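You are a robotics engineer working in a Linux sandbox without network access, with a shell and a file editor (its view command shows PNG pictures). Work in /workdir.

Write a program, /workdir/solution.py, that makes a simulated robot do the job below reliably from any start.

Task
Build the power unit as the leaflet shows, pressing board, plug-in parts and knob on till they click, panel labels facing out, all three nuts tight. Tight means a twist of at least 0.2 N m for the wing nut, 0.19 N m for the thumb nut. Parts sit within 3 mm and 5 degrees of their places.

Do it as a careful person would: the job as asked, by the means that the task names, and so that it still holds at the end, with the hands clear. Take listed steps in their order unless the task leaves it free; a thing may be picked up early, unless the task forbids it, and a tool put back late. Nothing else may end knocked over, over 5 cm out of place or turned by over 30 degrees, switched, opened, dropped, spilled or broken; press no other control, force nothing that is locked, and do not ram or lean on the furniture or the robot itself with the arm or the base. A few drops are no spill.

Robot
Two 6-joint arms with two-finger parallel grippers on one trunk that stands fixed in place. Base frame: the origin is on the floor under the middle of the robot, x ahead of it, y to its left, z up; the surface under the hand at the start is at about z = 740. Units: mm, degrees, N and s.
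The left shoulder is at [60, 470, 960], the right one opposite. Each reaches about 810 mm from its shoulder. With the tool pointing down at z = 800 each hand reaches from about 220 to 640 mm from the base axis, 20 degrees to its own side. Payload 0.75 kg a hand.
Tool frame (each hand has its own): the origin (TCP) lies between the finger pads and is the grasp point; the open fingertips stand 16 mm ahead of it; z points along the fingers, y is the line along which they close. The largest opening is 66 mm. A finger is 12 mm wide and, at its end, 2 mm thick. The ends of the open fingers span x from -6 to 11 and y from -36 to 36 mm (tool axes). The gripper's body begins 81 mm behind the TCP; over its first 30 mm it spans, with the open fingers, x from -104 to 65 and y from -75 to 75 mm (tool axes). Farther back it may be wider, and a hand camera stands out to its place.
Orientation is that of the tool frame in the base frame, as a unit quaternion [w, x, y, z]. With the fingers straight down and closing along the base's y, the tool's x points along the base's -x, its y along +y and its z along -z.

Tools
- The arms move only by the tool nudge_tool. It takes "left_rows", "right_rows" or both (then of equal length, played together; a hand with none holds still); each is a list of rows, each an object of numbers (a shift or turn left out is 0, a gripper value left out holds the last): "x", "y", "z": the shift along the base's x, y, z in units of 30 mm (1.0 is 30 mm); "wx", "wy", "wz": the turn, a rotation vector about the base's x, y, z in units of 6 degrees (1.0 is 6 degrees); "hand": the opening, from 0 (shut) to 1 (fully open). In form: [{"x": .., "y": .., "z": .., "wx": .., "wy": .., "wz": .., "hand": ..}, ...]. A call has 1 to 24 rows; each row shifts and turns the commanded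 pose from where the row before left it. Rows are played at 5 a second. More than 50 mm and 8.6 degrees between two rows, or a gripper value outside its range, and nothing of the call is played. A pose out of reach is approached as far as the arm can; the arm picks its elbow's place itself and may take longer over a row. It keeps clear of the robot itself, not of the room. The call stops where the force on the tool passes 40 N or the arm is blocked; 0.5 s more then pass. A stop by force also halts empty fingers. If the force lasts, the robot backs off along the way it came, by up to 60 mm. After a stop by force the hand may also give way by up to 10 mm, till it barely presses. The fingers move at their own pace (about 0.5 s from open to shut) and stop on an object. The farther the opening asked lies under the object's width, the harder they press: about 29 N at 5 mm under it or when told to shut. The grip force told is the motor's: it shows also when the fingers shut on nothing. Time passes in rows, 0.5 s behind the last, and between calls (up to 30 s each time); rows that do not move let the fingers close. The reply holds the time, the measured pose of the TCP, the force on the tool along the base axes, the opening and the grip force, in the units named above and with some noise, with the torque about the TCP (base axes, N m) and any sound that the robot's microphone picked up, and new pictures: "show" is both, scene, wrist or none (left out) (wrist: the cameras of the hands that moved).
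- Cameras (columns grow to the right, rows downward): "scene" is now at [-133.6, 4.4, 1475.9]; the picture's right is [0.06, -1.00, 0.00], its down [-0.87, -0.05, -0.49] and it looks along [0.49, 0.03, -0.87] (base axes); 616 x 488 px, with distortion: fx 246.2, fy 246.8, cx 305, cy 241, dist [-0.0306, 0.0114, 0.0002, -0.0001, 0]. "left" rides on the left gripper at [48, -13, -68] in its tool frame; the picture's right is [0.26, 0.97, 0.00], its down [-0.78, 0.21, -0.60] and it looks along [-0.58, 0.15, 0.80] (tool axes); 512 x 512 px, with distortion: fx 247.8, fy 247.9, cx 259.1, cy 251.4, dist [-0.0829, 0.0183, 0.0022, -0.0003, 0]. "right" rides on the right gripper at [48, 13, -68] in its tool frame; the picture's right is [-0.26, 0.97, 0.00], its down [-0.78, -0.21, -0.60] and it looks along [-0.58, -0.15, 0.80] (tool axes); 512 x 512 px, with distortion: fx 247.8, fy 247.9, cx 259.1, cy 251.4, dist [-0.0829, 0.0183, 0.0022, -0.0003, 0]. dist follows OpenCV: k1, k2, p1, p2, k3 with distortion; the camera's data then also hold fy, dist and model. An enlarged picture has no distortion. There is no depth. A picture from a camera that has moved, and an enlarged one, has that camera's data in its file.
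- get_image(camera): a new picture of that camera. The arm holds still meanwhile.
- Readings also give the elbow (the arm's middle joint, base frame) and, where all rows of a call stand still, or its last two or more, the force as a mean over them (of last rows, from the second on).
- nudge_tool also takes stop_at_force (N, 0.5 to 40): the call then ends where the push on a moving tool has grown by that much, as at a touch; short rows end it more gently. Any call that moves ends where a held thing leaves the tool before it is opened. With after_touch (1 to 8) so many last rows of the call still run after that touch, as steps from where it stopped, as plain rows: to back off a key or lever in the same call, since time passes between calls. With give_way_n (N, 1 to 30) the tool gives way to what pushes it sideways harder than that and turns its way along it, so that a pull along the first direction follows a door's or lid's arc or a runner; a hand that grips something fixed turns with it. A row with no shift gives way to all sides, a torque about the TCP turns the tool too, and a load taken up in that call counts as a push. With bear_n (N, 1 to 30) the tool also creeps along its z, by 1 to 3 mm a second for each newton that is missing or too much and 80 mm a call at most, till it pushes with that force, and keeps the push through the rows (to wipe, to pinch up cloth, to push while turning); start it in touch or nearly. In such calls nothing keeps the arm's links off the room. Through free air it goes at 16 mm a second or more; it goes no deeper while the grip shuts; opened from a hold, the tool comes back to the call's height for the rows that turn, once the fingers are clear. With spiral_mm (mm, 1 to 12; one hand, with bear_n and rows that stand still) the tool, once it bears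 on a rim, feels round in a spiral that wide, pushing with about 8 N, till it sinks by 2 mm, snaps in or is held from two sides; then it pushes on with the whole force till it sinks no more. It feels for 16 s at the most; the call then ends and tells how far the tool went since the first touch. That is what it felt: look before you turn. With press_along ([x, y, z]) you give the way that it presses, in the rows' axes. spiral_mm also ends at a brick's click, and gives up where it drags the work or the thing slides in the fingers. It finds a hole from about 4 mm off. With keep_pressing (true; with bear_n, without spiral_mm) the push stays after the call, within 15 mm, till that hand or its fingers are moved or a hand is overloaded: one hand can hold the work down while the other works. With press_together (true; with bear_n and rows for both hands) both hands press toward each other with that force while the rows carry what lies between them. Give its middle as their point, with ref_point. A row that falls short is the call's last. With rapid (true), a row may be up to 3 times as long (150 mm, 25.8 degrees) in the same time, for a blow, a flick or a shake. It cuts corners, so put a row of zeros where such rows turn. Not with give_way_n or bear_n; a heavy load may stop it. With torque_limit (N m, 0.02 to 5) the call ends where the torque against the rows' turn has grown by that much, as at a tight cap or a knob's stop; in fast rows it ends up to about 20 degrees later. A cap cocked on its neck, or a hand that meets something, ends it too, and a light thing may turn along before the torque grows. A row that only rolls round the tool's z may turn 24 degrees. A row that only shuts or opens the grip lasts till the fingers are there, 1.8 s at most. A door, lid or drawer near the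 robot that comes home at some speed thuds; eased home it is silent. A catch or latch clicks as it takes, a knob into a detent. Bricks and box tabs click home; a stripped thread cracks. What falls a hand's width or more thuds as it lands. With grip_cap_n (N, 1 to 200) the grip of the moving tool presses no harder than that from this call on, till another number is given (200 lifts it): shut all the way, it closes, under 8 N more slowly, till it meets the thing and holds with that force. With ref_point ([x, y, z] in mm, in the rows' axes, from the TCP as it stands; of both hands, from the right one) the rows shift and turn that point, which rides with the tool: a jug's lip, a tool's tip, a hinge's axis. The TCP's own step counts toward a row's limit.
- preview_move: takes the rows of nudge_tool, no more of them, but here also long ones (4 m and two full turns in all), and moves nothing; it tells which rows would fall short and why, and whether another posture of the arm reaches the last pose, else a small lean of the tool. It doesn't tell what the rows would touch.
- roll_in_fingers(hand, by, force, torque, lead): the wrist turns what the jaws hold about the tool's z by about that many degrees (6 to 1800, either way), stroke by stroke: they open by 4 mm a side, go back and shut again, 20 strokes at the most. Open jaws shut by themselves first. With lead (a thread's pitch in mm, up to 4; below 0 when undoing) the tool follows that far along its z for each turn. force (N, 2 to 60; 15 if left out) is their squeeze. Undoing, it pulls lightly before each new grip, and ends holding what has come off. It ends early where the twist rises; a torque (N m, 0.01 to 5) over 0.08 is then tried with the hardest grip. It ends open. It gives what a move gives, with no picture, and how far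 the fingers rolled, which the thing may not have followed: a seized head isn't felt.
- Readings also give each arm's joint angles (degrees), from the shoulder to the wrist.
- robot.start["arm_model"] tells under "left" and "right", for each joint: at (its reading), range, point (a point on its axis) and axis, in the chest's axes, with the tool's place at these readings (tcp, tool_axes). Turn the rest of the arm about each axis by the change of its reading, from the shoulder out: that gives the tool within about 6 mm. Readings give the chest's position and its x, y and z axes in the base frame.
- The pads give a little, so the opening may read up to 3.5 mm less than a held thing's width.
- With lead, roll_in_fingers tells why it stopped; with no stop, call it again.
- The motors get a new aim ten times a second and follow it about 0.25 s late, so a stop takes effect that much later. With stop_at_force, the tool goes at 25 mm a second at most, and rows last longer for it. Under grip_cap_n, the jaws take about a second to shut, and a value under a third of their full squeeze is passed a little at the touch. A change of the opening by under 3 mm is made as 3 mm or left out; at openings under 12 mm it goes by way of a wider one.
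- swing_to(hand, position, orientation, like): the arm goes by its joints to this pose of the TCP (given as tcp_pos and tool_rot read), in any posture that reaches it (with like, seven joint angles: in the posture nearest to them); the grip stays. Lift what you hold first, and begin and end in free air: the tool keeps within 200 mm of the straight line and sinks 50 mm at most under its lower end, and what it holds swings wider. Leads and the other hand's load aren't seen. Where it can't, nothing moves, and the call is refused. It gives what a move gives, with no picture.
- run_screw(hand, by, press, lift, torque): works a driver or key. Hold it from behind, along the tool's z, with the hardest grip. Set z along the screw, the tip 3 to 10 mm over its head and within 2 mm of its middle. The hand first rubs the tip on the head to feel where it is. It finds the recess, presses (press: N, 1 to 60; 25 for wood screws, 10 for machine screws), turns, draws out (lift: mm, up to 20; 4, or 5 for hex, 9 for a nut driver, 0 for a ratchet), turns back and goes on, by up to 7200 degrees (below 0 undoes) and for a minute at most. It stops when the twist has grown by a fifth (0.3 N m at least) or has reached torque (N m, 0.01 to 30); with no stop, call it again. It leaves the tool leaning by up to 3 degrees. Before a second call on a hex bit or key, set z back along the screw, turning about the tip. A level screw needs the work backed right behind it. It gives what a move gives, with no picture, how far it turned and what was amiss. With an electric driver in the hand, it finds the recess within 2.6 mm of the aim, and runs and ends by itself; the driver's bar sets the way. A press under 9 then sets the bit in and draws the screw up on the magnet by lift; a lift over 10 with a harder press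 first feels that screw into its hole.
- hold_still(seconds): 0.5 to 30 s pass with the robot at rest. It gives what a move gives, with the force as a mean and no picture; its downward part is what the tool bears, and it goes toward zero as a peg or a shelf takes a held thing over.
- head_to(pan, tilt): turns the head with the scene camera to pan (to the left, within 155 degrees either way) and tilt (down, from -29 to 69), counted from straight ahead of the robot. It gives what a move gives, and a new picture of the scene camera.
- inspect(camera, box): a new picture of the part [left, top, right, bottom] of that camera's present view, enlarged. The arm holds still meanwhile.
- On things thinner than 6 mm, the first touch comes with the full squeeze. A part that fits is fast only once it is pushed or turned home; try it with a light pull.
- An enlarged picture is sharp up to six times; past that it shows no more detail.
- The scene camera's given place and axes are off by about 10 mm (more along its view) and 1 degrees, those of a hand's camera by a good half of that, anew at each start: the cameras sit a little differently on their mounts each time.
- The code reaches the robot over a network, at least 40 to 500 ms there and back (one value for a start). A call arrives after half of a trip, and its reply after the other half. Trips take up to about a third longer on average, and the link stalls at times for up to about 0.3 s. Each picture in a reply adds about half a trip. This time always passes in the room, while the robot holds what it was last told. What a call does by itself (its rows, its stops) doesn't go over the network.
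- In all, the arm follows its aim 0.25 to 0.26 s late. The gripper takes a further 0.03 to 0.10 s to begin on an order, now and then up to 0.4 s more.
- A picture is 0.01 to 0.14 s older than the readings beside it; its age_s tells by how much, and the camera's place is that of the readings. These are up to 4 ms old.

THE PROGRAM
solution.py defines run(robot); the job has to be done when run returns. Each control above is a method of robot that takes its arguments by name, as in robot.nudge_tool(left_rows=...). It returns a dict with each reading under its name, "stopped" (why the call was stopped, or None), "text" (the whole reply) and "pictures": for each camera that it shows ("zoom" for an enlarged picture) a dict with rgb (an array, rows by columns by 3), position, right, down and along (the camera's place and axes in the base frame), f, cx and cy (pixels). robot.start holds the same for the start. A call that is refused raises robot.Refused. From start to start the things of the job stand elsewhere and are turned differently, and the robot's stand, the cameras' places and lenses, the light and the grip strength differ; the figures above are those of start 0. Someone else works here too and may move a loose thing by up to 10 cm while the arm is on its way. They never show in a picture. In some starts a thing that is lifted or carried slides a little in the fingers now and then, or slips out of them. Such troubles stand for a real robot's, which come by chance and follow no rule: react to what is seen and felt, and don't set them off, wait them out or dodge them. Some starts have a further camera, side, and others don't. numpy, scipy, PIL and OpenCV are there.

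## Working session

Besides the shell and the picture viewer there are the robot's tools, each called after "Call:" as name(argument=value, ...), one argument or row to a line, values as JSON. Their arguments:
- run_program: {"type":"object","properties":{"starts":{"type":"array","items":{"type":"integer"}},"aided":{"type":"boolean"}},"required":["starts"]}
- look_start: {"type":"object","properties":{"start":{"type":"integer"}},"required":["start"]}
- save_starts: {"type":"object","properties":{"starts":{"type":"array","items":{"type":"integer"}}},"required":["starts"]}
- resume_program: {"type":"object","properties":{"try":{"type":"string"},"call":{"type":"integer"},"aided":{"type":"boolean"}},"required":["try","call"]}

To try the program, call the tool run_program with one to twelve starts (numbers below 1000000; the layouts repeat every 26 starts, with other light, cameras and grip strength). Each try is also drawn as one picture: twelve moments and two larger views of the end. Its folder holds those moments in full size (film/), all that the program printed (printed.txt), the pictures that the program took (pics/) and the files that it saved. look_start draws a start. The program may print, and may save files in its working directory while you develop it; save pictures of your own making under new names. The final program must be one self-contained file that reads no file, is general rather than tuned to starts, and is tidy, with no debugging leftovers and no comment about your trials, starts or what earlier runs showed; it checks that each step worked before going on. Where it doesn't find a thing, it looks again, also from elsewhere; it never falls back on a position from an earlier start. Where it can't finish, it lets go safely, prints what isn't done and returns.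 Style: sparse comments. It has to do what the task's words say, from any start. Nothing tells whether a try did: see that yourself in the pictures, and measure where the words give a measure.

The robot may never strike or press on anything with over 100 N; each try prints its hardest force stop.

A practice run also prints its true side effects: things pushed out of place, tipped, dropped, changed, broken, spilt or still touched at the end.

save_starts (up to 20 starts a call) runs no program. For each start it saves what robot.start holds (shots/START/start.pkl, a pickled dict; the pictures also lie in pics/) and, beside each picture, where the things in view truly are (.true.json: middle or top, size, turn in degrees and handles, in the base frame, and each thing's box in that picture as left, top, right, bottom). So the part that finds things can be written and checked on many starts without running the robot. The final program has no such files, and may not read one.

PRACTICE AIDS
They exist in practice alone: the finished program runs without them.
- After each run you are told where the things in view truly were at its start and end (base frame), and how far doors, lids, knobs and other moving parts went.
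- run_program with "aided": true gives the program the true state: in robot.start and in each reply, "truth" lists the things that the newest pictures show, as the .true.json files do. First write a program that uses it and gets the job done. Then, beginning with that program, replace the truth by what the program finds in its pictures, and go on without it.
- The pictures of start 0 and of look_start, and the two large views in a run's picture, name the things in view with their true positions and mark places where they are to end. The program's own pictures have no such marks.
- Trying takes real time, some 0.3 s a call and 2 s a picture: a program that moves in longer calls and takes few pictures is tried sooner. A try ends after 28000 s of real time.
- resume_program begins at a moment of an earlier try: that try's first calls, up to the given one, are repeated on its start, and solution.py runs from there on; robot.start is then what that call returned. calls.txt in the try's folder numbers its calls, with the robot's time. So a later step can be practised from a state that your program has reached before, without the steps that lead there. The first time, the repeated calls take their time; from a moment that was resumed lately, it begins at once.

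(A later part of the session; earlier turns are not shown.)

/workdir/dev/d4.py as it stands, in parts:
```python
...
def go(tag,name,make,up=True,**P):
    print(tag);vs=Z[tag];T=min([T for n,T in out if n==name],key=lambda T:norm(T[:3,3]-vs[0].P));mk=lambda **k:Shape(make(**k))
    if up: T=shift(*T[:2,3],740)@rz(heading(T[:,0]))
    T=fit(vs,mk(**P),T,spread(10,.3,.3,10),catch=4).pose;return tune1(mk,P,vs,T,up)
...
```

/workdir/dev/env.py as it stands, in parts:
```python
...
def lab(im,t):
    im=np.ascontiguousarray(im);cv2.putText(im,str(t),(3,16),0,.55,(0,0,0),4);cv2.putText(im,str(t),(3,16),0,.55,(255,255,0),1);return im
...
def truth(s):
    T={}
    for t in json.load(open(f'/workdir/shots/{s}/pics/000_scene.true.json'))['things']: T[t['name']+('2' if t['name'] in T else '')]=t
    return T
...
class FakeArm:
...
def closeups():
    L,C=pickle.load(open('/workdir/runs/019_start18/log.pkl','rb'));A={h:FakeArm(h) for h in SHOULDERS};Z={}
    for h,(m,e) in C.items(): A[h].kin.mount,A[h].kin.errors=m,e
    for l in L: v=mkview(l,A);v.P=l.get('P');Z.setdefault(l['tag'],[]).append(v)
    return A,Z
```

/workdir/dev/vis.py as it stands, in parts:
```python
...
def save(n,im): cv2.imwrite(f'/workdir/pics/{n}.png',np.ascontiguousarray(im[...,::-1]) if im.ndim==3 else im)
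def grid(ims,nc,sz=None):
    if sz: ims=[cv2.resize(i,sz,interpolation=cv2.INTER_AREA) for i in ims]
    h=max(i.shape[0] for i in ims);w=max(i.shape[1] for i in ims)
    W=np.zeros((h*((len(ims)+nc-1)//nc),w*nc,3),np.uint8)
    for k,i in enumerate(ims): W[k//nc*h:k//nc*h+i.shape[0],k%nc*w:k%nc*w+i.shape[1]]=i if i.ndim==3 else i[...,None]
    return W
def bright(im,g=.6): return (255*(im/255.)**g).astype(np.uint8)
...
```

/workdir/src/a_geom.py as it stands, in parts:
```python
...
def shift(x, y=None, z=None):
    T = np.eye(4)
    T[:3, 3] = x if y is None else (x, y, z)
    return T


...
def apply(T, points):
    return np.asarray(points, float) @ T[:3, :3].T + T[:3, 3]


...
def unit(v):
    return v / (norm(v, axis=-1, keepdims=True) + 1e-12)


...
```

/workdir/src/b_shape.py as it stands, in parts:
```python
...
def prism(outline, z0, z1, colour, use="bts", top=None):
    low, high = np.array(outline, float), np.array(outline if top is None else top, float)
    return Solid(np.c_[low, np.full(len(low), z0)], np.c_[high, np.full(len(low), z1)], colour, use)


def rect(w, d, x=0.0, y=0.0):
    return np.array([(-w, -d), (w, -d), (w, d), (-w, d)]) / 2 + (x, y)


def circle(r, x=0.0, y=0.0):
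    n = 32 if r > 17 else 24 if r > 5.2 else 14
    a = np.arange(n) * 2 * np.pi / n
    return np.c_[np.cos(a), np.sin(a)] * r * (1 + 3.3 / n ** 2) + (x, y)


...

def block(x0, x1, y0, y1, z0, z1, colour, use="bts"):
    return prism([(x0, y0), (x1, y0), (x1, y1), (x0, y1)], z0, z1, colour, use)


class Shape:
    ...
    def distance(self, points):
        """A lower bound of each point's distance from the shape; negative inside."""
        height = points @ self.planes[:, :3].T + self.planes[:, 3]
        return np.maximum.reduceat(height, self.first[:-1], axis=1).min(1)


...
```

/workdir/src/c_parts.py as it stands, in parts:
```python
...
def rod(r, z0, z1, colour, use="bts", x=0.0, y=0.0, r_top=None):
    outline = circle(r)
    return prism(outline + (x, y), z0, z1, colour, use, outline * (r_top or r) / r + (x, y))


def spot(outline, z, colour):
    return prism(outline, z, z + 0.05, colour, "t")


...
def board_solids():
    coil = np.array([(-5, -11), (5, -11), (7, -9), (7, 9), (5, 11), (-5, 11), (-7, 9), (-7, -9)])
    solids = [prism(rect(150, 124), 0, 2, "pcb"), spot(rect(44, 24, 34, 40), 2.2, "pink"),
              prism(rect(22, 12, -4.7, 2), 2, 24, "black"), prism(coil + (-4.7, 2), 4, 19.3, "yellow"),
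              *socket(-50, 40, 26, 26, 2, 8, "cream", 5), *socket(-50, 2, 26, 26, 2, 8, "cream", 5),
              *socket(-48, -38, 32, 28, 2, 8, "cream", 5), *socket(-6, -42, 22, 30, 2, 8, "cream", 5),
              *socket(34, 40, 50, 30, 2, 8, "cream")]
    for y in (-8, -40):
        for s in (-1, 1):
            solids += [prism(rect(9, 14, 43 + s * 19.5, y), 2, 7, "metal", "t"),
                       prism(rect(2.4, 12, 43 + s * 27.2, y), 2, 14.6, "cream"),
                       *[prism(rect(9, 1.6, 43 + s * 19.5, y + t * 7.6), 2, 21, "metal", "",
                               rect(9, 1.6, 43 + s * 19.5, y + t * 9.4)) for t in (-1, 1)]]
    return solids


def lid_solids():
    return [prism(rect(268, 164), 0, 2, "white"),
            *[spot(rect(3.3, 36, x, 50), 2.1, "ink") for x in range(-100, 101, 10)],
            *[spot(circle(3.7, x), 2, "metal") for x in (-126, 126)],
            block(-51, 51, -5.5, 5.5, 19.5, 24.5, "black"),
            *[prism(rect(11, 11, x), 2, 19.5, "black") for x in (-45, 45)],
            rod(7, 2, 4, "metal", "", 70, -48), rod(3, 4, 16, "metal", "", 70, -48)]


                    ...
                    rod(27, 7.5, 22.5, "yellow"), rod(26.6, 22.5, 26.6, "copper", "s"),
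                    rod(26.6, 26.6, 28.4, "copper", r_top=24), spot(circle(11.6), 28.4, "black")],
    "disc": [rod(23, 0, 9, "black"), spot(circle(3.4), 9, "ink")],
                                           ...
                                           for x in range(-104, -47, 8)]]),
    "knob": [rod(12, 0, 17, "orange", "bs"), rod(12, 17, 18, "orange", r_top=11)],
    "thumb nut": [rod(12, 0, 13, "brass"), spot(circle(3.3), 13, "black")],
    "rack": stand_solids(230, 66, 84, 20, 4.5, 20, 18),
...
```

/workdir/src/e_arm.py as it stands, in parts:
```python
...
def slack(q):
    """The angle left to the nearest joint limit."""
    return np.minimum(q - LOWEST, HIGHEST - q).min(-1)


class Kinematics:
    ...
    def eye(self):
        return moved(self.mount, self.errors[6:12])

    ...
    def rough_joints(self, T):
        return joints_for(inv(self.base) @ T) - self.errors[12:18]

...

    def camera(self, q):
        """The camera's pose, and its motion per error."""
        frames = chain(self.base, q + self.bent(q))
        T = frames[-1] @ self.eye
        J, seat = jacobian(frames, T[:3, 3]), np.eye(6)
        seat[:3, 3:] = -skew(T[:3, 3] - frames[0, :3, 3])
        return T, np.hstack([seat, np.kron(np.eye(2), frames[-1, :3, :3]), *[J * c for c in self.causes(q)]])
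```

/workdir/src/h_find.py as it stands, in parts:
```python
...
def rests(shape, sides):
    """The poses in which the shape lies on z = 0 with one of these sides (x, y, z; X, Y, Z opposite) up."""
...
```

View /workdir/pics/c1.png

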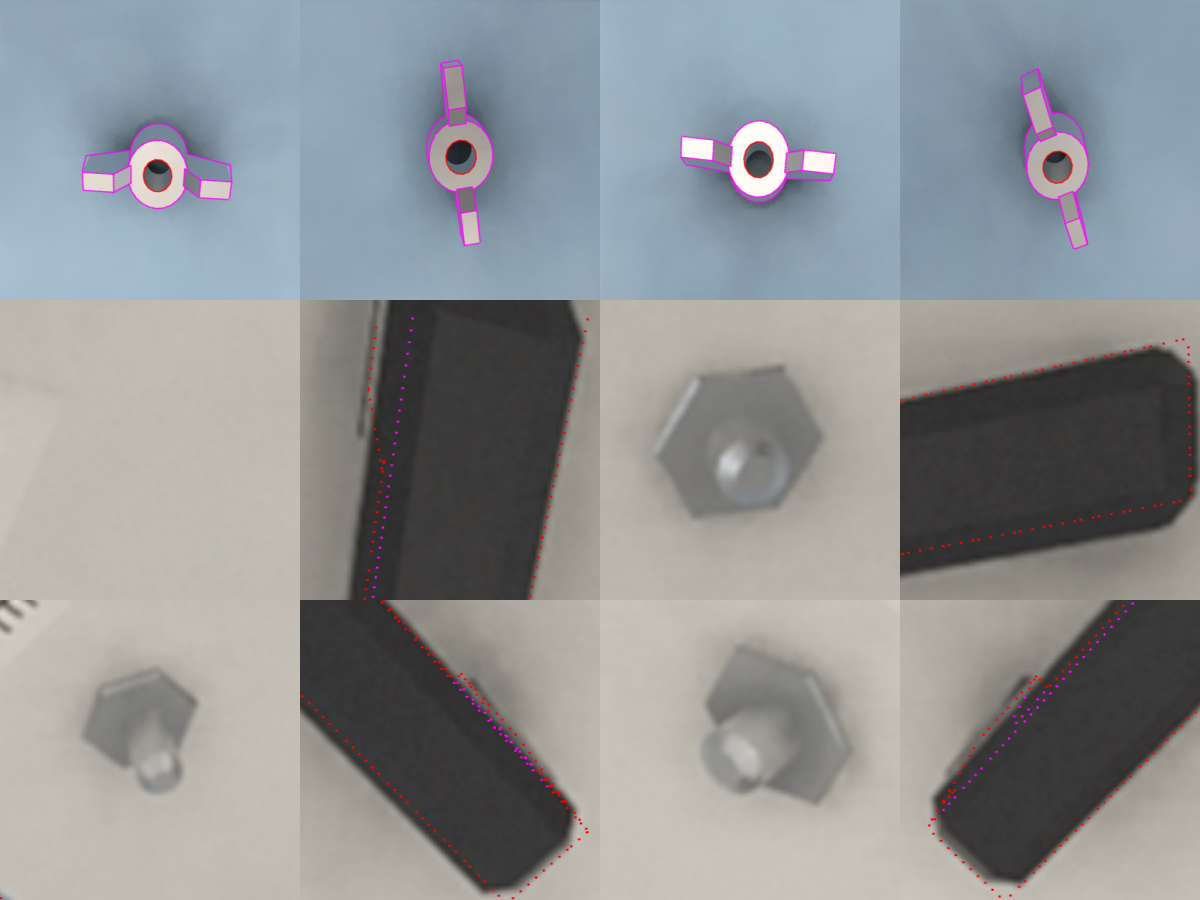

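```bash
cd /workdir && cat > dev/d5.py <<'EOF'
__name__='x'
exec(open('/workdir/dev/d4.py').read())
def lid(w,l,z0,z1,sx,sy,sh,hr,hz,tr):
    bar=np.array([(-l+2,-w),(l-2,-w),(l,2-w),(l,w-2),(l-2,w),(2-l,w),(-l,w-2),(-l,2-w)]);a=np.arange(6)*60*DEG
    return lid_solids()[:-5]+[prism(bar,z0,z1,'black'),prism(np.c_[np.cos(a),np.sin(a)]*hr+(sx,sy),2,hz,'grey'),rod(3,hz,sh-1,'metal','s',sx,sy),rod(3,sh-1,sh,'metal','bt',sx,sy,tr)]
go('lid','lid',lid,w=6.3,l=51,z0=19.5,z1=24.5,sx=70,sy=-48,sh=16,hr=7,hz=4,tr=2)
save('c1',grid(ims,4))
for k,t in truth(18).items(): print(k,{a:b for a,b in t.items() if a in('size','centre','top','handles')})
EOF
python3 dev/d5.py; python3 -c "
import json,glob
S={}
for f in glob.glob('/workdir/shots/*/pics/*.true.json'):
  for t in json.load(open(f))['things']:
    if any(w in t['name'] for w in ('nut','knob','term')): S.setdefault(t['name'],[]).append((t.get('size'),t['centre'][2]))
for k,v in S.items(): print(k,v[:3])"
```

```text
lid
  sc [0.99 0.99 0.99 0.97] z -0.35 D [0.15 0.16 0.4  0.19] w=6.44, l=51.86, z0=22.20?, z1=22.69, sx=70.05, sy=-48.07, sh=16.18?, hr=8.05, hz=3.26?, tr=2.11?
unit chassis {'centre': [485.0, 267.0, 781.0], 'size': [264.0, 192.0, 83.0]}
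white transformer seat {'centre': [249.0, 358.0, 747.0], 'size': [54.0, 54.0, 15.0]}
ring transformer {'centre': [286.0, 263.0, 755.0], 'size': [54.0, 54.0, 30.0]}
clamp disc {'centre': [205.0, -28.0, 744.0], 'size': [46.0, 46.0, 9.0]}
case fan {'centre': [617.0, -126.0, 765.0], 'size': [15.0, 50.0, 50.0]}
white front panel {'centre': [490.0, 555.0, 775.0], 'size': [248.0, 2.0, 61.0]}
black rear panel {'centre': [530.0, 555.0, 775.0], 'size': [248.0, 2.0, 61.0]}
unit lid {'centre': [332.0, 626.0, 753.0], 'size': [268.0, 164.0, 26.0]}
main board {'centre': [491.0, 15.0, 752.0], 'size': [150.0, 124.0, 24.0]}
blue capacitor {'centre': [303.0, 119.0, 752.0], 'size': [26.0, 26.0, 43.0]}
blue capacitor2 {'centre': [371.0, 19.0, 752.0], 'size': [26.0, 26.0, 43.0]}
yellow choke {'centre': [543.0, -244.0, 751.0], 'size': [32.0, 28.0, 21.0]}
red relay {'centre': [304.0, -66.0, 751.0], 'size': [22.0, 30.0, 32.0]}
black heat sink {'centre': [600.0, 26.0, 756.0], 'size': [50.0, 30.0, 32.0]}
white fuse {'centre': [276.0, 25.0, 755.0], 'size': [51.0, 14.0, 14.0]}
white fuse2 {'centre': [312.0, 25.0, 755.0], 'size': [51.0, 14.0, 14.0]}
wing nut [([34.0, 14.0, 14.0], 747.0), ([34.0, 14.0, 14.0], 747.0), ([34.0, 14.0, 14.0], 747.0)]
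```

```bash
cd /workdir && python3 - <<'EOF'
import re
p='src/c_parts.py';s=open(p).read()
s=s.replace('''    coil = np.array([(-5, -11), (5, -11), (7, -9), (7, 9), (5, 11), (-5, 11), (-7, 9), (-7, -9)])
''','').replace('prism(coil + (-4.7, 2), 4, 19.3, "yellow")','prism(blunted(14, 22, 2) + (-4.7, 2), 4, 19.3, "yellow")')
s=s.replace('''            block(-51, 51, -5.5, 5.5, 19.5, 24.5, "black"),
            *[prism(rect(11, 11, x), 2, 19.5, "black") for x in (-45, 45)],
            rod(7, 2, 4, "metal", "", 70, -48), rod(3, 4, 16, "metal", "", 70, -48)]''','''            prism(blunted(104, 13, 2), 20, 24, "black"), prism(rect(100, 9), 24, 26, "black", ""),
            *[prism(rect(11, 11, x), 2, 20, "black", "") for x in (-45, 45)],
            rod(7.3, 2, 3.5, "grey", "", 70, -48), rod(3, 3.5, 16.5, "metal", "", 70, -48)]''')
s=s.replace('''rod(26.6, 26.6, 28.4, "copper", r_top=24), spot(circle(11.6), 28.4, "black")]''','''rod(26.6, 26.6, 29, "copper", r_top=24), spot(circle(11.7), 29, "black")]''')
s=s.replace('''"knob": [rod(12, 0, 17, "orange", "bs"), rod(12, 17, 18, "orange", r_top=11)],
    "thumb nut": [rod(12, 0, 13, "brass"), spot(circle(3.3), 13, "black")],''','''"knob": [rod(12.1, 0, 17, "orange")],
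    "thumb nut": [rod(7, 0, 2.5, "brass", ""), rod(12.65, 2.5, 13, "brass"), spot(circle(3.35), 13, "ink")],''')
open(p,'w').write(s)
p='src/b_shape.py';s=open(p).read()
s=s.replace('''def block(''','''def blunted(w, d, cut):
    a, b = w / 2, d / 2
    half = np.array([(cut - a, -b), (a - cut, -b), (a, cut - b), (a, b - cut)])
    return np.vstack([half, -half])


def block(''')
open(p,'w').write(s)
EOF
cat > dev/d5.py <<'EOF'
exec(open('/workdir/dev/env.py').read())
A,Z=closeups();ims=[]
for t in ('thumb nut','thumb nut2','knob'):
    for v in Z[t]: d=unit(v.P-v.pose[:3,3]);ims.append(lab(cv2.resize(bright(v.rgb,.7),(280,280)),'%.0f'%(np.arccos(-d[2])/DEG)))
save('c1',grid(ims,4))
EOF
python3 dev/d5.py
```

```text
(no output)
```

View /workdir/pics/c1.png

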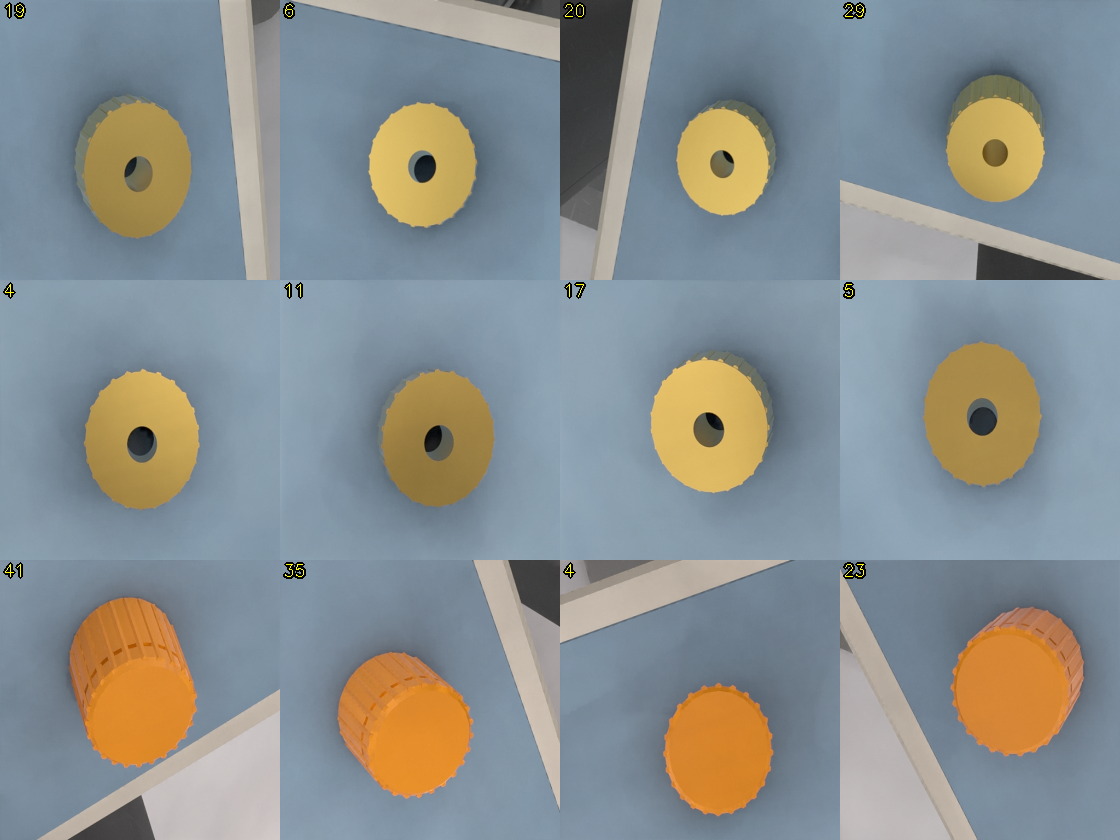

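```bash
cd /workdir && cat > src/i_things.py <<'EOF'


# ---------------------------------------------------------------- how parts are gripped, and where they go

PAD = np.array([3.7, 0.0, 14.0])
YAWS = 24


def hand_points(fine):
    """Points on the shut hand's underside in tool axes, and how far each moves per mm of opening."""
    points = []
    for side, d in product((-1, 1), (0, 3, 6, 10, 14, 19, 25, 32, 40, 49, 59, 70) if fine else (0, 18, 40, 65)):
        gap = 5.5 if fine else 20
        xs = np.linspace(-1.3 - 0.364 * d, 8.7 + 0.218 * d + 8 * (d > 55), 2 + int((10 + 0.6 * d) / gap))
        ys = np.linspace(1.65 + 0.377 * d, 0.1 * d, 1 + int(0.28 * d / gap + 0.5))
        points += [(x, side * y, TIP - d, side / 2) for x in xs for y in ys]
    for x0, x1, y, z in ((-24, 24, 82, -75), (40, 58, 22, -68), (65, 66, 25, -81), (-110, -40, 25, -88), (-112, -110, 25, -135)):
        points += [(x, y, z, 0) for x in np.linspace(x0, x1, 1 + round((x1 - x0) / 22))
                   for y in np.linspace(-y, y, 1 + round(y / 11))]
    points = np.array(points)
    return points[:, :3], points[:, 3:] * (0, 1, 0)


HAND_POINTS = {fine: hand_points(fine) for fine in (False, True)}


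def hand_at(width, fine=False):
    points, motion = HAND_POINTS[fine]
    return points + np.asarray(width)[..., None, None] * motion


class Kind:
    """A sort of part. A pinch is the closing axis, the width there and the point between the pads.
    `same` and `alike` count the turns about z that leave the part as it is, or nearly so."""

    def __init__(self, name, pinches, same=1, alike=1, lying="z", fallen="", most=140):
        self.name, self.shape, self.round = name, SHAPES[name], same == YAWS
        self.same = np.array([rz(2 * np.pi * k / same) for k in range(same)])
        self.twins = [rz(2 * np.pi * k / alike) for k in range(alike)]
        self.lying, self.rests = rests(self.shape, lying), rests(self.shape, lying + fallen)
        grasps = []
        for (axis, width, point), flip, lean in product(pinches, (0, 180)[:1 + same % 2], range(-most, most + 1, 10)):
            G = shift(point) @ rz((90 * (axis == "x") + flip) * DEG) @ ry(lean * DEG) @ DOWN @ shift(-PAD)
            if self.shape.distance(apply(G, hand_at(width + 3, True))).min() > 0.3:
                grasps.append((G, width))
        self.grasps, self.widths = np.array([g[0] for g in grasps]), np.array([g[1] for g in grasps])
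        low, high = self.shape.low, self.shape.high
        xs, ys = (np.linspace(low[k], high[k], 2 + int((high[k] - low[k]) / 18)) for k in (0, 1))
        self.hull = np.array(list(product(xs, ys, (low[2], high[2])[:1 + (self.shape.radius < 50)])))
        if self.round:
            self.hull[:, :2] *= np.minimum(1, high[0] / (norm(self.hull[:, :2], axis=1, keepdims=True) + 1e-9))


KINDS = {kind.name: kind for kind in (
    Kind("chassis", []),
    Kind("rack", []),
    Kind("fuse holder", []),
    Kind("lid", [("y", 13, (0, 0, 21))], most=40),
    Kind("board", [("x", 22, (-4.7, 2, 16)), ("y", 22, (-4.7, 2, 14))], most=40),
    Kind("front panel", [("y", 2, (0, 0, 49))], alike=2, most=30),
    Kind("rear panel", [("y", 2, (0, 0, 49))], alike=2, most=30),
    Kind("fuse", [("y", 14, (0, 0, 7))], same=2, most=40),
    Kind("transformer", [("y", 54, (0, 0, 18))], same=YAWS, fallen="x"),
    Kind("seat", [("y", 20, (0, 0, 9.5))], same=YAWS, most=40),
    Kind("relay", [("x", 20, (0, 0, 20)), ("y", 28, (0, 0, 20))], alike=2, lying="zxy"),
    Kind("capacitor", [("x", 23.5, (0, 0, 29)), ("y", 23.5, (0, 0, 29))], alike=4, lying="zx"),
    Kind("terminal block", [("x", 40, (0, 0, 16)), ("y", 14, (0, 0, 16))], alike=2, lying="zy", fallen="xZ"),
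    Kind("knob", [("y", 24, (0, 0, 9))], same=YAWS, fallen="x"),
    Kind("choke", [("x", 25, (0, 0, 14)), ("y", 25, (0, 0, 14))], alike=2, fallen="xy"),
    Kind("thumb nut", [("y", 25.5, (0, 0, 7))], same=YAWS, most=40),
    Kind("disc", [("y", 46, (0, 0, 5.5))], same=YAWS, most=30),
    Kind("fan", [("x", 15, (0, 0, 38)), ("y", 50, (0, 0, 38))], alike=2, fallen="x"),
    Kind("heat sink", [("x", 50, (0, 0, 21)), ("y", 30, (0, 0, 21))], same=2, fallen="xy"),
    Kind("wing nut", [("x", 34, (0, 0, 10))], same=2, most=30))}


class Site:
    """A part's place on its host. The part meets the host `entry` mm above it."""

    def __init__(self, part, host, place, entry, clicks=False, torque=0.0):
        self.part, self.host, self.pose, self.entry = part, host, shift(place), entry
        self.clicks, self.torque = clicks, torque


STEPS = [
    Site("seat", "chassis", (-80, 34, 6), 53),
    Site("board", "chassis", (40, 0, 11), 9, clicks=True),
    Site("transformer", "chassis", (-80, 34, 9), 12),
    Site("disc", "chassis", (-80, 34, 39), 20),
    Site("wing nut", "chassis", (-80, 34, 48), 11, torque=0.2),
    Site("choke", "board", (-48, -38, 2), 6, clicks=True),
    Site("capacitor", "board", (-50, 2, 2), 6, clicks=True),
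    Site("capacitor", "board", (-50, 40, 2), 6, clicks=True),
    Site("heat sink", "board", (34, 40, 2), 6, clicks=True),
    Site("relay", "board", (-6, -42, 2), 6, clicks=True),
    Site("fuse", "board", (43, -8, 7), 9, clicks=True),
    Site("fuse", "board", (43, -40, 7), 9, clicks=True),
    Site("terminal block", "chassis", (70, -98, 6), 6, clicks=True),
    Site("fan", "chassis", (-80, -40, 6), 16),
    Site("front panel", "chassis", (0, -75, 6), 62),
    Site("rear panel", "chassis", (0, 75, 6), 62),
    Site("lid", "chassis", (0, 0, 68), 15),
    Site("knob", "lid", (70, -48, 4), 12.5, clicks=True),
    Site("thumb nut", "chassis", (-126, 0, 70), 13, torque=0.19),
    Site("thumb nut", "chassis", (126, 0, 70), 13, torque=0.19)]


class Thing:
    """A thing in the room; once built in, it rides on its host."""

    def __init__(self, name, pose):
        self.name, self.kind, self.shape = name, KINDS[name], SHAPES[name]
        self.host, self.local = None, pose
        self.votes = np.zeros(len(self.kind.twins))

    @property
    def pose(self):
        return self.host.pose @ self.local if self.host else self.local

    @pose.setter
    def pose(self, T):
        if self.host:
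            self.host.pose = T @ inv(self.local)
        else:
            self.local = T

    @property
    def middle(self):
        return apply(self.pose, self.shape.middle)
EOF
cat > src/j_plan.py <<'EOF'


# ---------------------------------------------------------------- planning

ROBOT = Shape([block(0, 160, -700, 1000, 0, 145, "grey")])
LEAFLET_STAIRS = Shape([block(x, 220, -222, 222, 0, (x + 6) * np.tan(LEAFLET_LEAN), "white") for x in range(-4, 150, 6)])


def posed(poses, points):
    return points @ np.swapaxes(poses[..., :3, :3], -1, -2) + poses[..., None, :3, 3]


def raised(T, height):
    return shift(0, 0, height) @ T


class Relief:
    """Heights over the bench in cells of 1 mm, widened by 10 mm and, for fine checks, by 2 mm."""

    CORNER = np.array([0, -750, BENCH])

    def __init__(self, bodies):
        self.maps = np.zeros((2, 1800, 1050), np.uint8)
        solids = [apply(T, np.vstack([s.bottom, s.top])) - self.CORNER for shape, T in bodies for s in shape.solids]
        for p in sorted(solids, key=lambda p: p[:, 2].max()):
            outline, height = cv2.convexHull(np.int32(p[:, :2] * 8)), int(np.clip(p[:, 2].max() + 0.8, 1, 255))
            for layer, margin in zip(self.maps, (10, 2)):
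                cv2.fillConvexPoly(layer, outline, height, shift=3)
                cv2.polylines(layer, [outline], True, height, 2 * margin, shift=3)

    def height(self, points, fine=False):
        x, y = np.moveaxis(np.clip(points[..., :2] - self.CORNER[:2] + 0.5, 0, (1049, 1799)).astype(int), -1, 0)
        height = self.maps[np.int8(fine), y, x]
        return np.where(height == 255, 1000.0, height)

    def lift(self, points, fine=False):
        """How far the points have to rise to be clear."""
        return (BENCH + self.height(points, fine) - points[..., 2]).max(-1)

    def pinch(self, tools, widths, fine=False):
        """The same for the hand; its body is given more room than its fingers."""
        points = hand_at(widths, fine)
        body = HAND_POINTS[fine][1][:, 1] == 0
        return self.lift(posed(tools, points) - np.where(body, 7, 1)[:, None] * UP, fine & ~body)


class Route:
    """The cheapest ways for a part to its goal, with stops on the bench to change hand or grip."""

    def __init__(self, arms, kind, relief, goals):
        self.arms, self.kind, self.relief, self.goals = arms, kind, relief, goals
        self.stops, self.worth = np.zeros((0, len(kind.same), 4, 4)), np.zeros(0)
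        self.ahead = 3 * self.costs(goals, kind.grasps, kind.widths, True).min(0)

    def costs(self, poses, grasps, widths, tight, askew=0.15):
        """The cost of holding the part at each pose, with each arm, by each grasp."""
        table = np.full((len(poses), len(self.arms), len(grasps)), np.inf, np.float32)
        up = poses[:, 2, :3] @ grasps[:, :3, :3]
        pairs = np.argwhere((abs(up[..., 1]) < askew) & (up[..., 2] < -np.cos(53 * DEG)))
        for k in range(0, len(pairs), 1500):
            g, p = pairs[k:k + 1500].T
            tools = poses[p] @ grasps[g]
            cost = np.array([arm.kin.strain(tools) for arm in self.arms]).T
            near = np.isfinite(cost).any(1)
            g, p, tools, cost = g[near], p[near], tools[near], cost[near]
            extra = np.where(self.relief.pinch(tools, widths[g] + 6) > 0, np.inf, 0)
            if tight:
                i = np.flatnonzero(extra)
                for room, price in ((5, 0.3), (10, 0.1)):
                    extra[i[self.relief.pinch(tools[i], widths[g[i]] + room, True) < 0]] = price
            tilt = np.arccos(np.clip(-tools[:, 2, 2], -1, 1))
            table[p, :, g] = cost + (extra + 0.3 * tilt + 1.2 * tilt ** 2 + 5 * tools[:, 2, 1] ** 2)[:, None]
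        return table

    def add_stops(self, spots, rests, barred):
        """Lets the part be set down at these spots, in these rests, where `barred` is flat."""
        kind = self.kind
        turned = np.array([rz(2 * np.pi * k / YAWS) @ rest for rest in rests
                           for k in range(YAWS // len(kind.same) if abs(rest[2, 2]) > 0.9 else YAWS)])
        stops = []
        for spot in spots:
            poses = shift(*spot, BENCH) @ turned
            points = posed(poses, kind.hull)
            stops += list(poses[(self.relief.height(points) + barred.height(points)).max(1) == 0])
        self.stops = np.reshape(stops, (-1, 1, 4, 4)) @ kind.same
        table = self.costs(self.stops.reshape(-1, 4, 4), kind.grasps, kind.widths, False)
        table = table.reshape(*self.stops.shape[:2], *table.shape[1:]).min(1)
        for _ in range(5):
            self.worth = 1 + (table + self.ahead).min((1, 2))
            self.ahead = np.minimum(self.ahead, (table + self.worth[:, None, None]).min(0, initial=np.inf))
        self.table = table

    def only_aside(self):
        """Makes the next stop on the bench the end of the route."""
        self.goals, self.worth = self.goals[:0], np.minimum(self.worth, 8)
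        self.ahead = (self.table + self.worth[:, None, None]).min(0, initial=np.inf)

    def pick(self, pose):
        """The whole cost from this pose, and the arm, grasp and width to begin with."""
        kind = self.kind
        total = self.costs(pose @ kind.same, kind.grasps, kind.widths, True, 0.45) + self.ahead
        s, a, g = np.unravel_index(total.argmin(), total.shape)
        return total[s, a, g], self.arms[a], kind.same[s] @ kind.grasps[g], kind.widths[g]

    def put(self, arm, grasp, width):
        """The cost of the best pose for the part held so, that pose, and whether it is the goal."""
        a, held = self.arms.index(arm), (grasp[None], np.array([width]))
        stops = self.stops.reshape(-1, 4, 4)
        total = np.r_[3 * self.costs(self.goals, *held, True, 0.3)[:, a, 0],
                      self.costs(stops, *held, False, 0.4)[:, a, 0] + np.repeat(self.worth, len(self.kind.same)), np.inf]
        best = total.argmin()
        return total[best], np.concatenate([self.goals, stops, [np.eye(4)]])[best], best < len(self.goals)
EOF
python3 - <<'EOF'
p='/workdir/src/e_arm.py';s=open(p).read()
s=s.replace('''    def camera(self, q):''','''    def strain(self, tools):
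        """How awkward it is to come down on these poses; infinite out of reach."""
        q, above = self.rough_joints(tools), self.rough_joints(shift(0, 0, 60) @ tools)
        room, elbow = np.minimum(slack(q), slack(above)) / DEG, np.minimum(q[..., 2], above[..., 2]) / DEG
        cost = (np.maximum(55 - elbow, 0) / 30) ** 3 + np.maximum(15 - room, 0) / 50 + 0.01 * q[..., 5] ** 2
        return np.where(room > 6, cost, np.inf)

    def camera(self, q):''')
open(p,'w').write(s)
EOF
cat > dev/p1.py <<'EOF'
t0=__import__('time').time()
exec(open('/workdir/dev/env.py').read())
print(time.time()-t0,{k:len(v.grasps) for k,v in KINDS.items()},[len(v[0]) for v in HAND_POINTS.values()])
save('c1',grid([cv2.imread(f'pics/f{s}.png')[...,::-1] for s in (18,5,12,20,4,9,24,1)],2))
EOF
python3 dev/p1.py
```

```text
Traceback (most recent call last):
  File "/workdir/dev/p1.py", line 2, in <module>
    exec(open('/workdir/dev/env.py').read())
    ~~~~^^^^^^^^^^^^^^^^^^^^^^^^^^^^^^^^^^^^
  File "<string>", line 2, in <module>
  File "/workdir/src/i_things.py", line 24, in <module>
    HAND_POINTS = {fine: hand_points(fine) for fine in (False, True)}
                         ~~~~~~~~~~~^^^^^^
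  File "/workdir/src/i_things.py", line 19, in hand_points
    for y in np.linspace(-y, y, 1 + round(y / 11))]
                          ^
UnboundLocalError: cannot access local variable 'y' where it is not associated with a value
```

View /workdir/pics/c1.png

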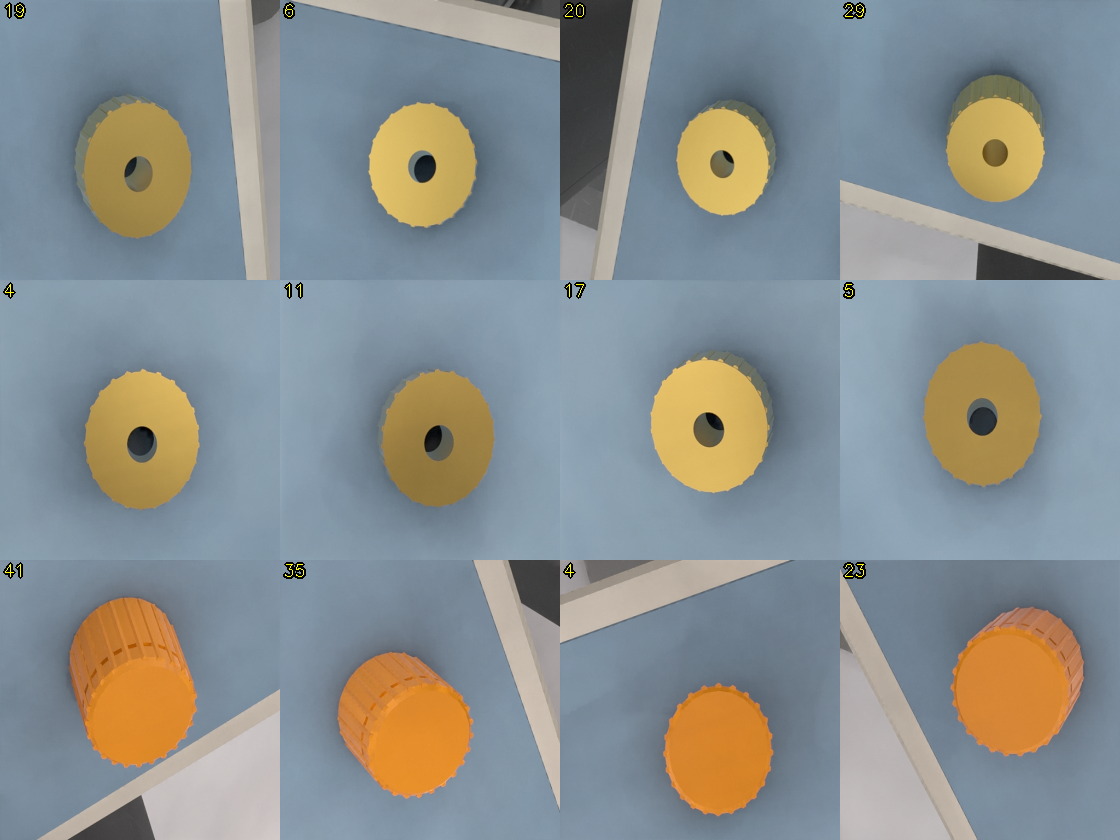

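```bash
cd /workdir && sed -i 's/for x0, x1, y, z in ((-24/for x0, x1, half, z in ((-24/; s/for y in np.linspace(-y, y, 1 + round(y \/ 11))/for y in np.linspace(-half, half, 1 + round(half \/ 11))/' src/i_things.py && python3 dev/p1.py
```

```text
0.9998962879180908 {'chassis': 0, 'rack': 0, 'fuse holder': 0, 'lid': 18, 'board': 36, 'front panel': 14, 'rear panel': 14, 'fuse': 9, 'transformer': 29, 'seat': 9, 'relay': 116, 'capacitor': 116, 'terminal block': 116, 'knob': 29, 'choke': 90, 'thumb nut': 9, 'disc': 7, 'fan': 116, 'heat sink': 58, 'wing nut': 7} [86, 484]
```

View /workdir/pics/c1.png

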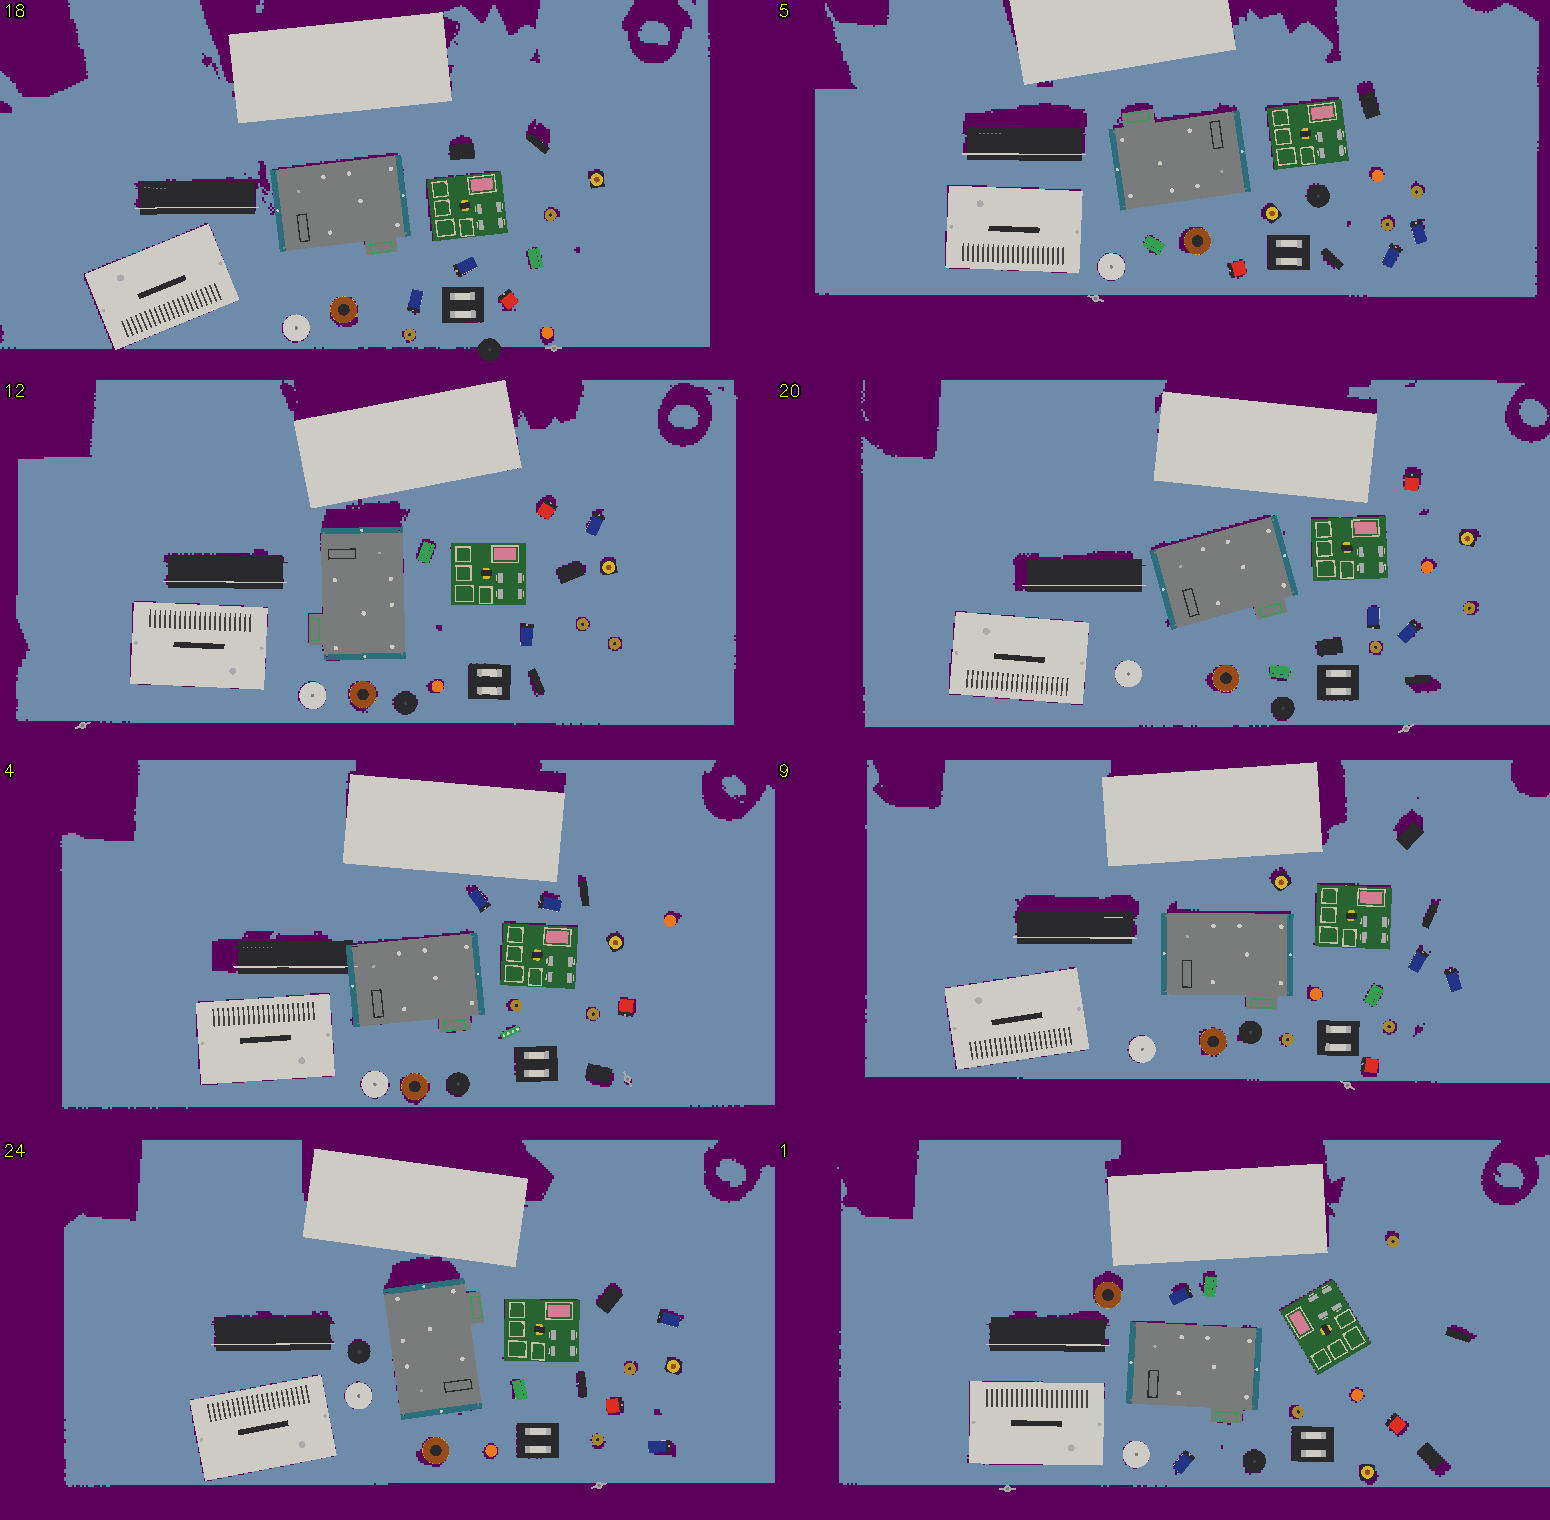

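```bash
cd /workdir && cat > dev/p1.py <<'EOF'
exec(open('/workdir/dev/env.py').read())
A=[FakeArm(h) for h in SHOULDERS]
print('   ',' '.join(f'{s.part[:4]:>4}' for s in STEPS))
for s in range(26):
    TR=truth(s);c=TR['unit chassis'];ch=Thing('chassis',shift(*c['centre'][:2],740)@rz(c['turn']*DEG)@shift(0,14,0));H={'chassis':ch};th=[ch];txt=''
    for site in STEPS:
        k=KINDS[site.part];P=H[site.host].pose@site.pose;R=Relief([(ROBOT,shift(0,0,740))]+[(t.shape,t.pose) for t in th])
        r=Route(A,k,R,P@(KINDS['knob'].same if site.torque else k.same));tab=r.costs(r.goals,k.grasps,k.widths,True);i,a,g=np.unravel_index(tab.argmin(),tab.shape)
        T=r.goals[i]@k.grasps[g];txt+=' %s%2.0f%s'%('LR'[a],np.arccos(min(1,-T[2,2]))/DEG,'!' if A[a].kin.strain(T)>.3 else ' ') if np.isfinite(tab.min()) else ' --- '
        if site.part=='board':
            b=TR['main board'];bd=r.pick(shift(*b['centre'][:2],740)@rz(b['turn']*DEG))[0]
        t=Thing(site.part,P);th.append(t);H[site.part]=t
    print('%2d '%s,txt,'board direct %.1f'%bd)
EOF
time python3 dev/p1.py
```

```text
    seat boar tran disc wing chok capa capa heat rela fuse fuse term  fan fron rear  lid knob thum thumTraceback (most recent call last):
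  File "/workdir/dev/p1.py", line 5, in <module>
    TR=truth(s);c=TR['unit chassis'];ch=Thing('chassis',shift(*c['centre'][:2],740)@rz(c['turn']*DEG)@shift(0,14,0));H={'chassis':ch};th=[ch];txt=''
                                                                                       ~^^^^^^^^
KeyError: 'turn'

real	0m1.128s
user	0m1.029s
sys	0m0.087s
```

```bash
cd /workdir && sed -i "s/\['turn'\]/['yaw']/g" dev/p1.py && time python3 dev/p1.py; python3 -c "
exec(open('/workdir/dev/env.py').read());print(truth(18)['red relay'])"
```

```text
    seat boar tran disc wing chok capa capa heat rela fuse fuse term  fan fron rear  lid knob thum thum
 0   L 0  L 0  L 0  L 0  L 0  L 0  L 0  L 0  L 0  L 0  L 0  L 0  L 0  L 0  L 0  L 0  L 0  L 0  L 0  L 0  board direct inf
 1   L 0  L 0  L 0  L 0  L 0  L 0  L 0  L 0  L20  L 0  L10  L 0  L 0  L 0  L 0  L10  L 0  L 0  L 0  R10  board direct inf
 2   L 0  L 0  L 0  L 0  L 0  L 0  L 0  L10  L20  L 0  L10  L 0  L 0  L 0  L 0  L20! L 0  L 0  L 0  L20  board direct inf
 3   L 0  L10  L 0  L 0  L 0  L 0  L 0  L10  L20! L 0  L20  L10  L 0  L 0  L 0  L20  L 0  L10  L 0  R10  board direct inf
 4   L 0  L 0  L 0  L 0  L 0  L 0  L 0  L 0  L20  L 0  L10  L10  L 0  L 0  L 0  L10  L 0  L 0  L 0  R20  board direct inf
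 5   L20  L10  L20  L20  L20  L30  L20  L10  L 0  L20  L10  L10  ---  ---  ---  L 0  L20  L20  L40  L 0  board direct inf
 6   L 0  L 0  L 0  L 0  L 0  L 0  L 0  L 0  L 0  L 0  L 0  L 0  L 0  L 0  L 0  L 0  L 0  L 0  L 0  L 0  board direct inf
 7   L 0  L 0  L 0  L 0  L 0  L 0  L 0  L 0  L 0  L 0  L 0  L 0  L 0  L 0  L 0  L 0  L 0  L 0  L 0  L 0  board direct inf
 8   L 0  L 0  L 0  L 0  L 0  L 0  L 0  L 0  L 0  L 0  L 0  L 0  L 0  L 0  L 0  L 0  L 0  L 0  L 0  L 0  board direct 1.3
 9   L10  L30  L10  L10  L10  L10  L20  L30  ---  L20  R20  R10  R10  L 0  L 0  ---  L20  R10  L 0  R10  board direct inf
10   L 0  L 0  L 0  L 0  L 0  L 0  L 0  L 0  L20  L 0  L10  L 0  L 0  L 0  L 0  L10  L 0  L 0  L 0  R20  board direct inf
11   L 0  L10  L 0  L 0  L 0  L 0  L 0  L10  L30  L 0  L10  L 0  L 0  L 0  L 0  L30  L 0  L 0  L 0  L20  board direct inf
12   L 0  L 0  L 0  L 0  L 0  L 0  L 0  L 0  L 0  L 0  L 0  L 0  L 0  L 0  L 0  L 0  L 0  L 0  L10  L 0  board direct inf
13   L20  L20  L30  L20  L20  L10  L20  L20  ---  L10  ---  L20  L10  L 0  L 0  ---  L30  L20  L 0  L30  board direct inf
14   L 0  L 0  L 0  L 0  L 0  L 0  L 0  L 0  L 0  L 0  L 0  L 0  L 0  L 0  L 0  L 0  L 0  L 0  L 0  L 0  board direct 3.4
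15   L 0  L 0  L 0  L 0  L 0  L 0  L 0  L 0  L10  L 0  L 0  L 0  L 0  L 0  L 0  L10  L 0  L 0  L 0  L10  board direct inf
16   L 0  L20  L 0  L 0  L 0  L 0  L10  L20  ---  L10  L20! L20  L 0  L 0  L 0  ---  L10  L10  L 0  R20  board direct inf
17   L 0  L10  L 0  L 0  L 0  L 0  L 0  L10  L30  L 0  L20  L10  L 0  L 0  L 0  L30  L 0  L10  L 0  R20  board direct inf
18   L 0  L 0  L 0  L 0  L 0  L 0  L 0  L 0  L 0  L 0  L 0  L 0  L 0  L 0  L 0  L 0  L 0  L 0  L 0  L 0  board direct 1.2
19   L 0  L 0  L 0  L 0  L 0  L 0  L 0  L 0  L10  L 0  L 0  L 0  L 0  L 0  L 0  L10  L 0  L 0  L 0  L10  board direct inf
20   L 0  L30  L10  L10  L10  L10  L20  L30  ---  L20  ---  L30  R10  L 0  L10  L30  L20  R20  L 0  R20  board direct 3.8
21   L 0  L 0  L 0  L 0  L 0  L 0  L 0  L 0  L 0  L 0  L 0  L 0  L 0  L 0  L 0  L 0  L 0  L 0  L 0  L 0  board direct inf
22   L 0  L 0  L 0  L 0  L 0  L 0  L 0  L 0  L10  L 0  L 0  L 0  L 0  L 0  L 0  L10  L 0  L 0  L 0  L10  board direct inf
23   L20  L 0  L20  L20  L20  L 0  L 0  L10  L 0  L 0  L 0  L 0  L 0  L10  L 0  L10  L 0  L 0  L20  L 0  board direct inf
24   L 0  L10  L 0  L 0  L 0  L10  L 0  L 0  L10  L20  L20  ---  ---  L 0  R30  L 0  L10  L30  L 0  L30  board direct inf
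25   L20  L 0  L20  L20  L20  L 0  L 0  L10  L 0  L 0  L 0  L 0  L 0  L10  L 0  L20  L 0  L 0  L30  L 0  board direct inf
{'name': 'red relay', 'centre': [304.0, -66.0, 751.0], 'size': [22.0, 30.0, 32.0], 'yaw': -142.0, 'tilt': 91, 'foot_top_z': [739.0, 762.0], 'box': [368, 258, 383, 274]}
real	0m8.315s
user	0m8.185s
sys	0m0.120s
```

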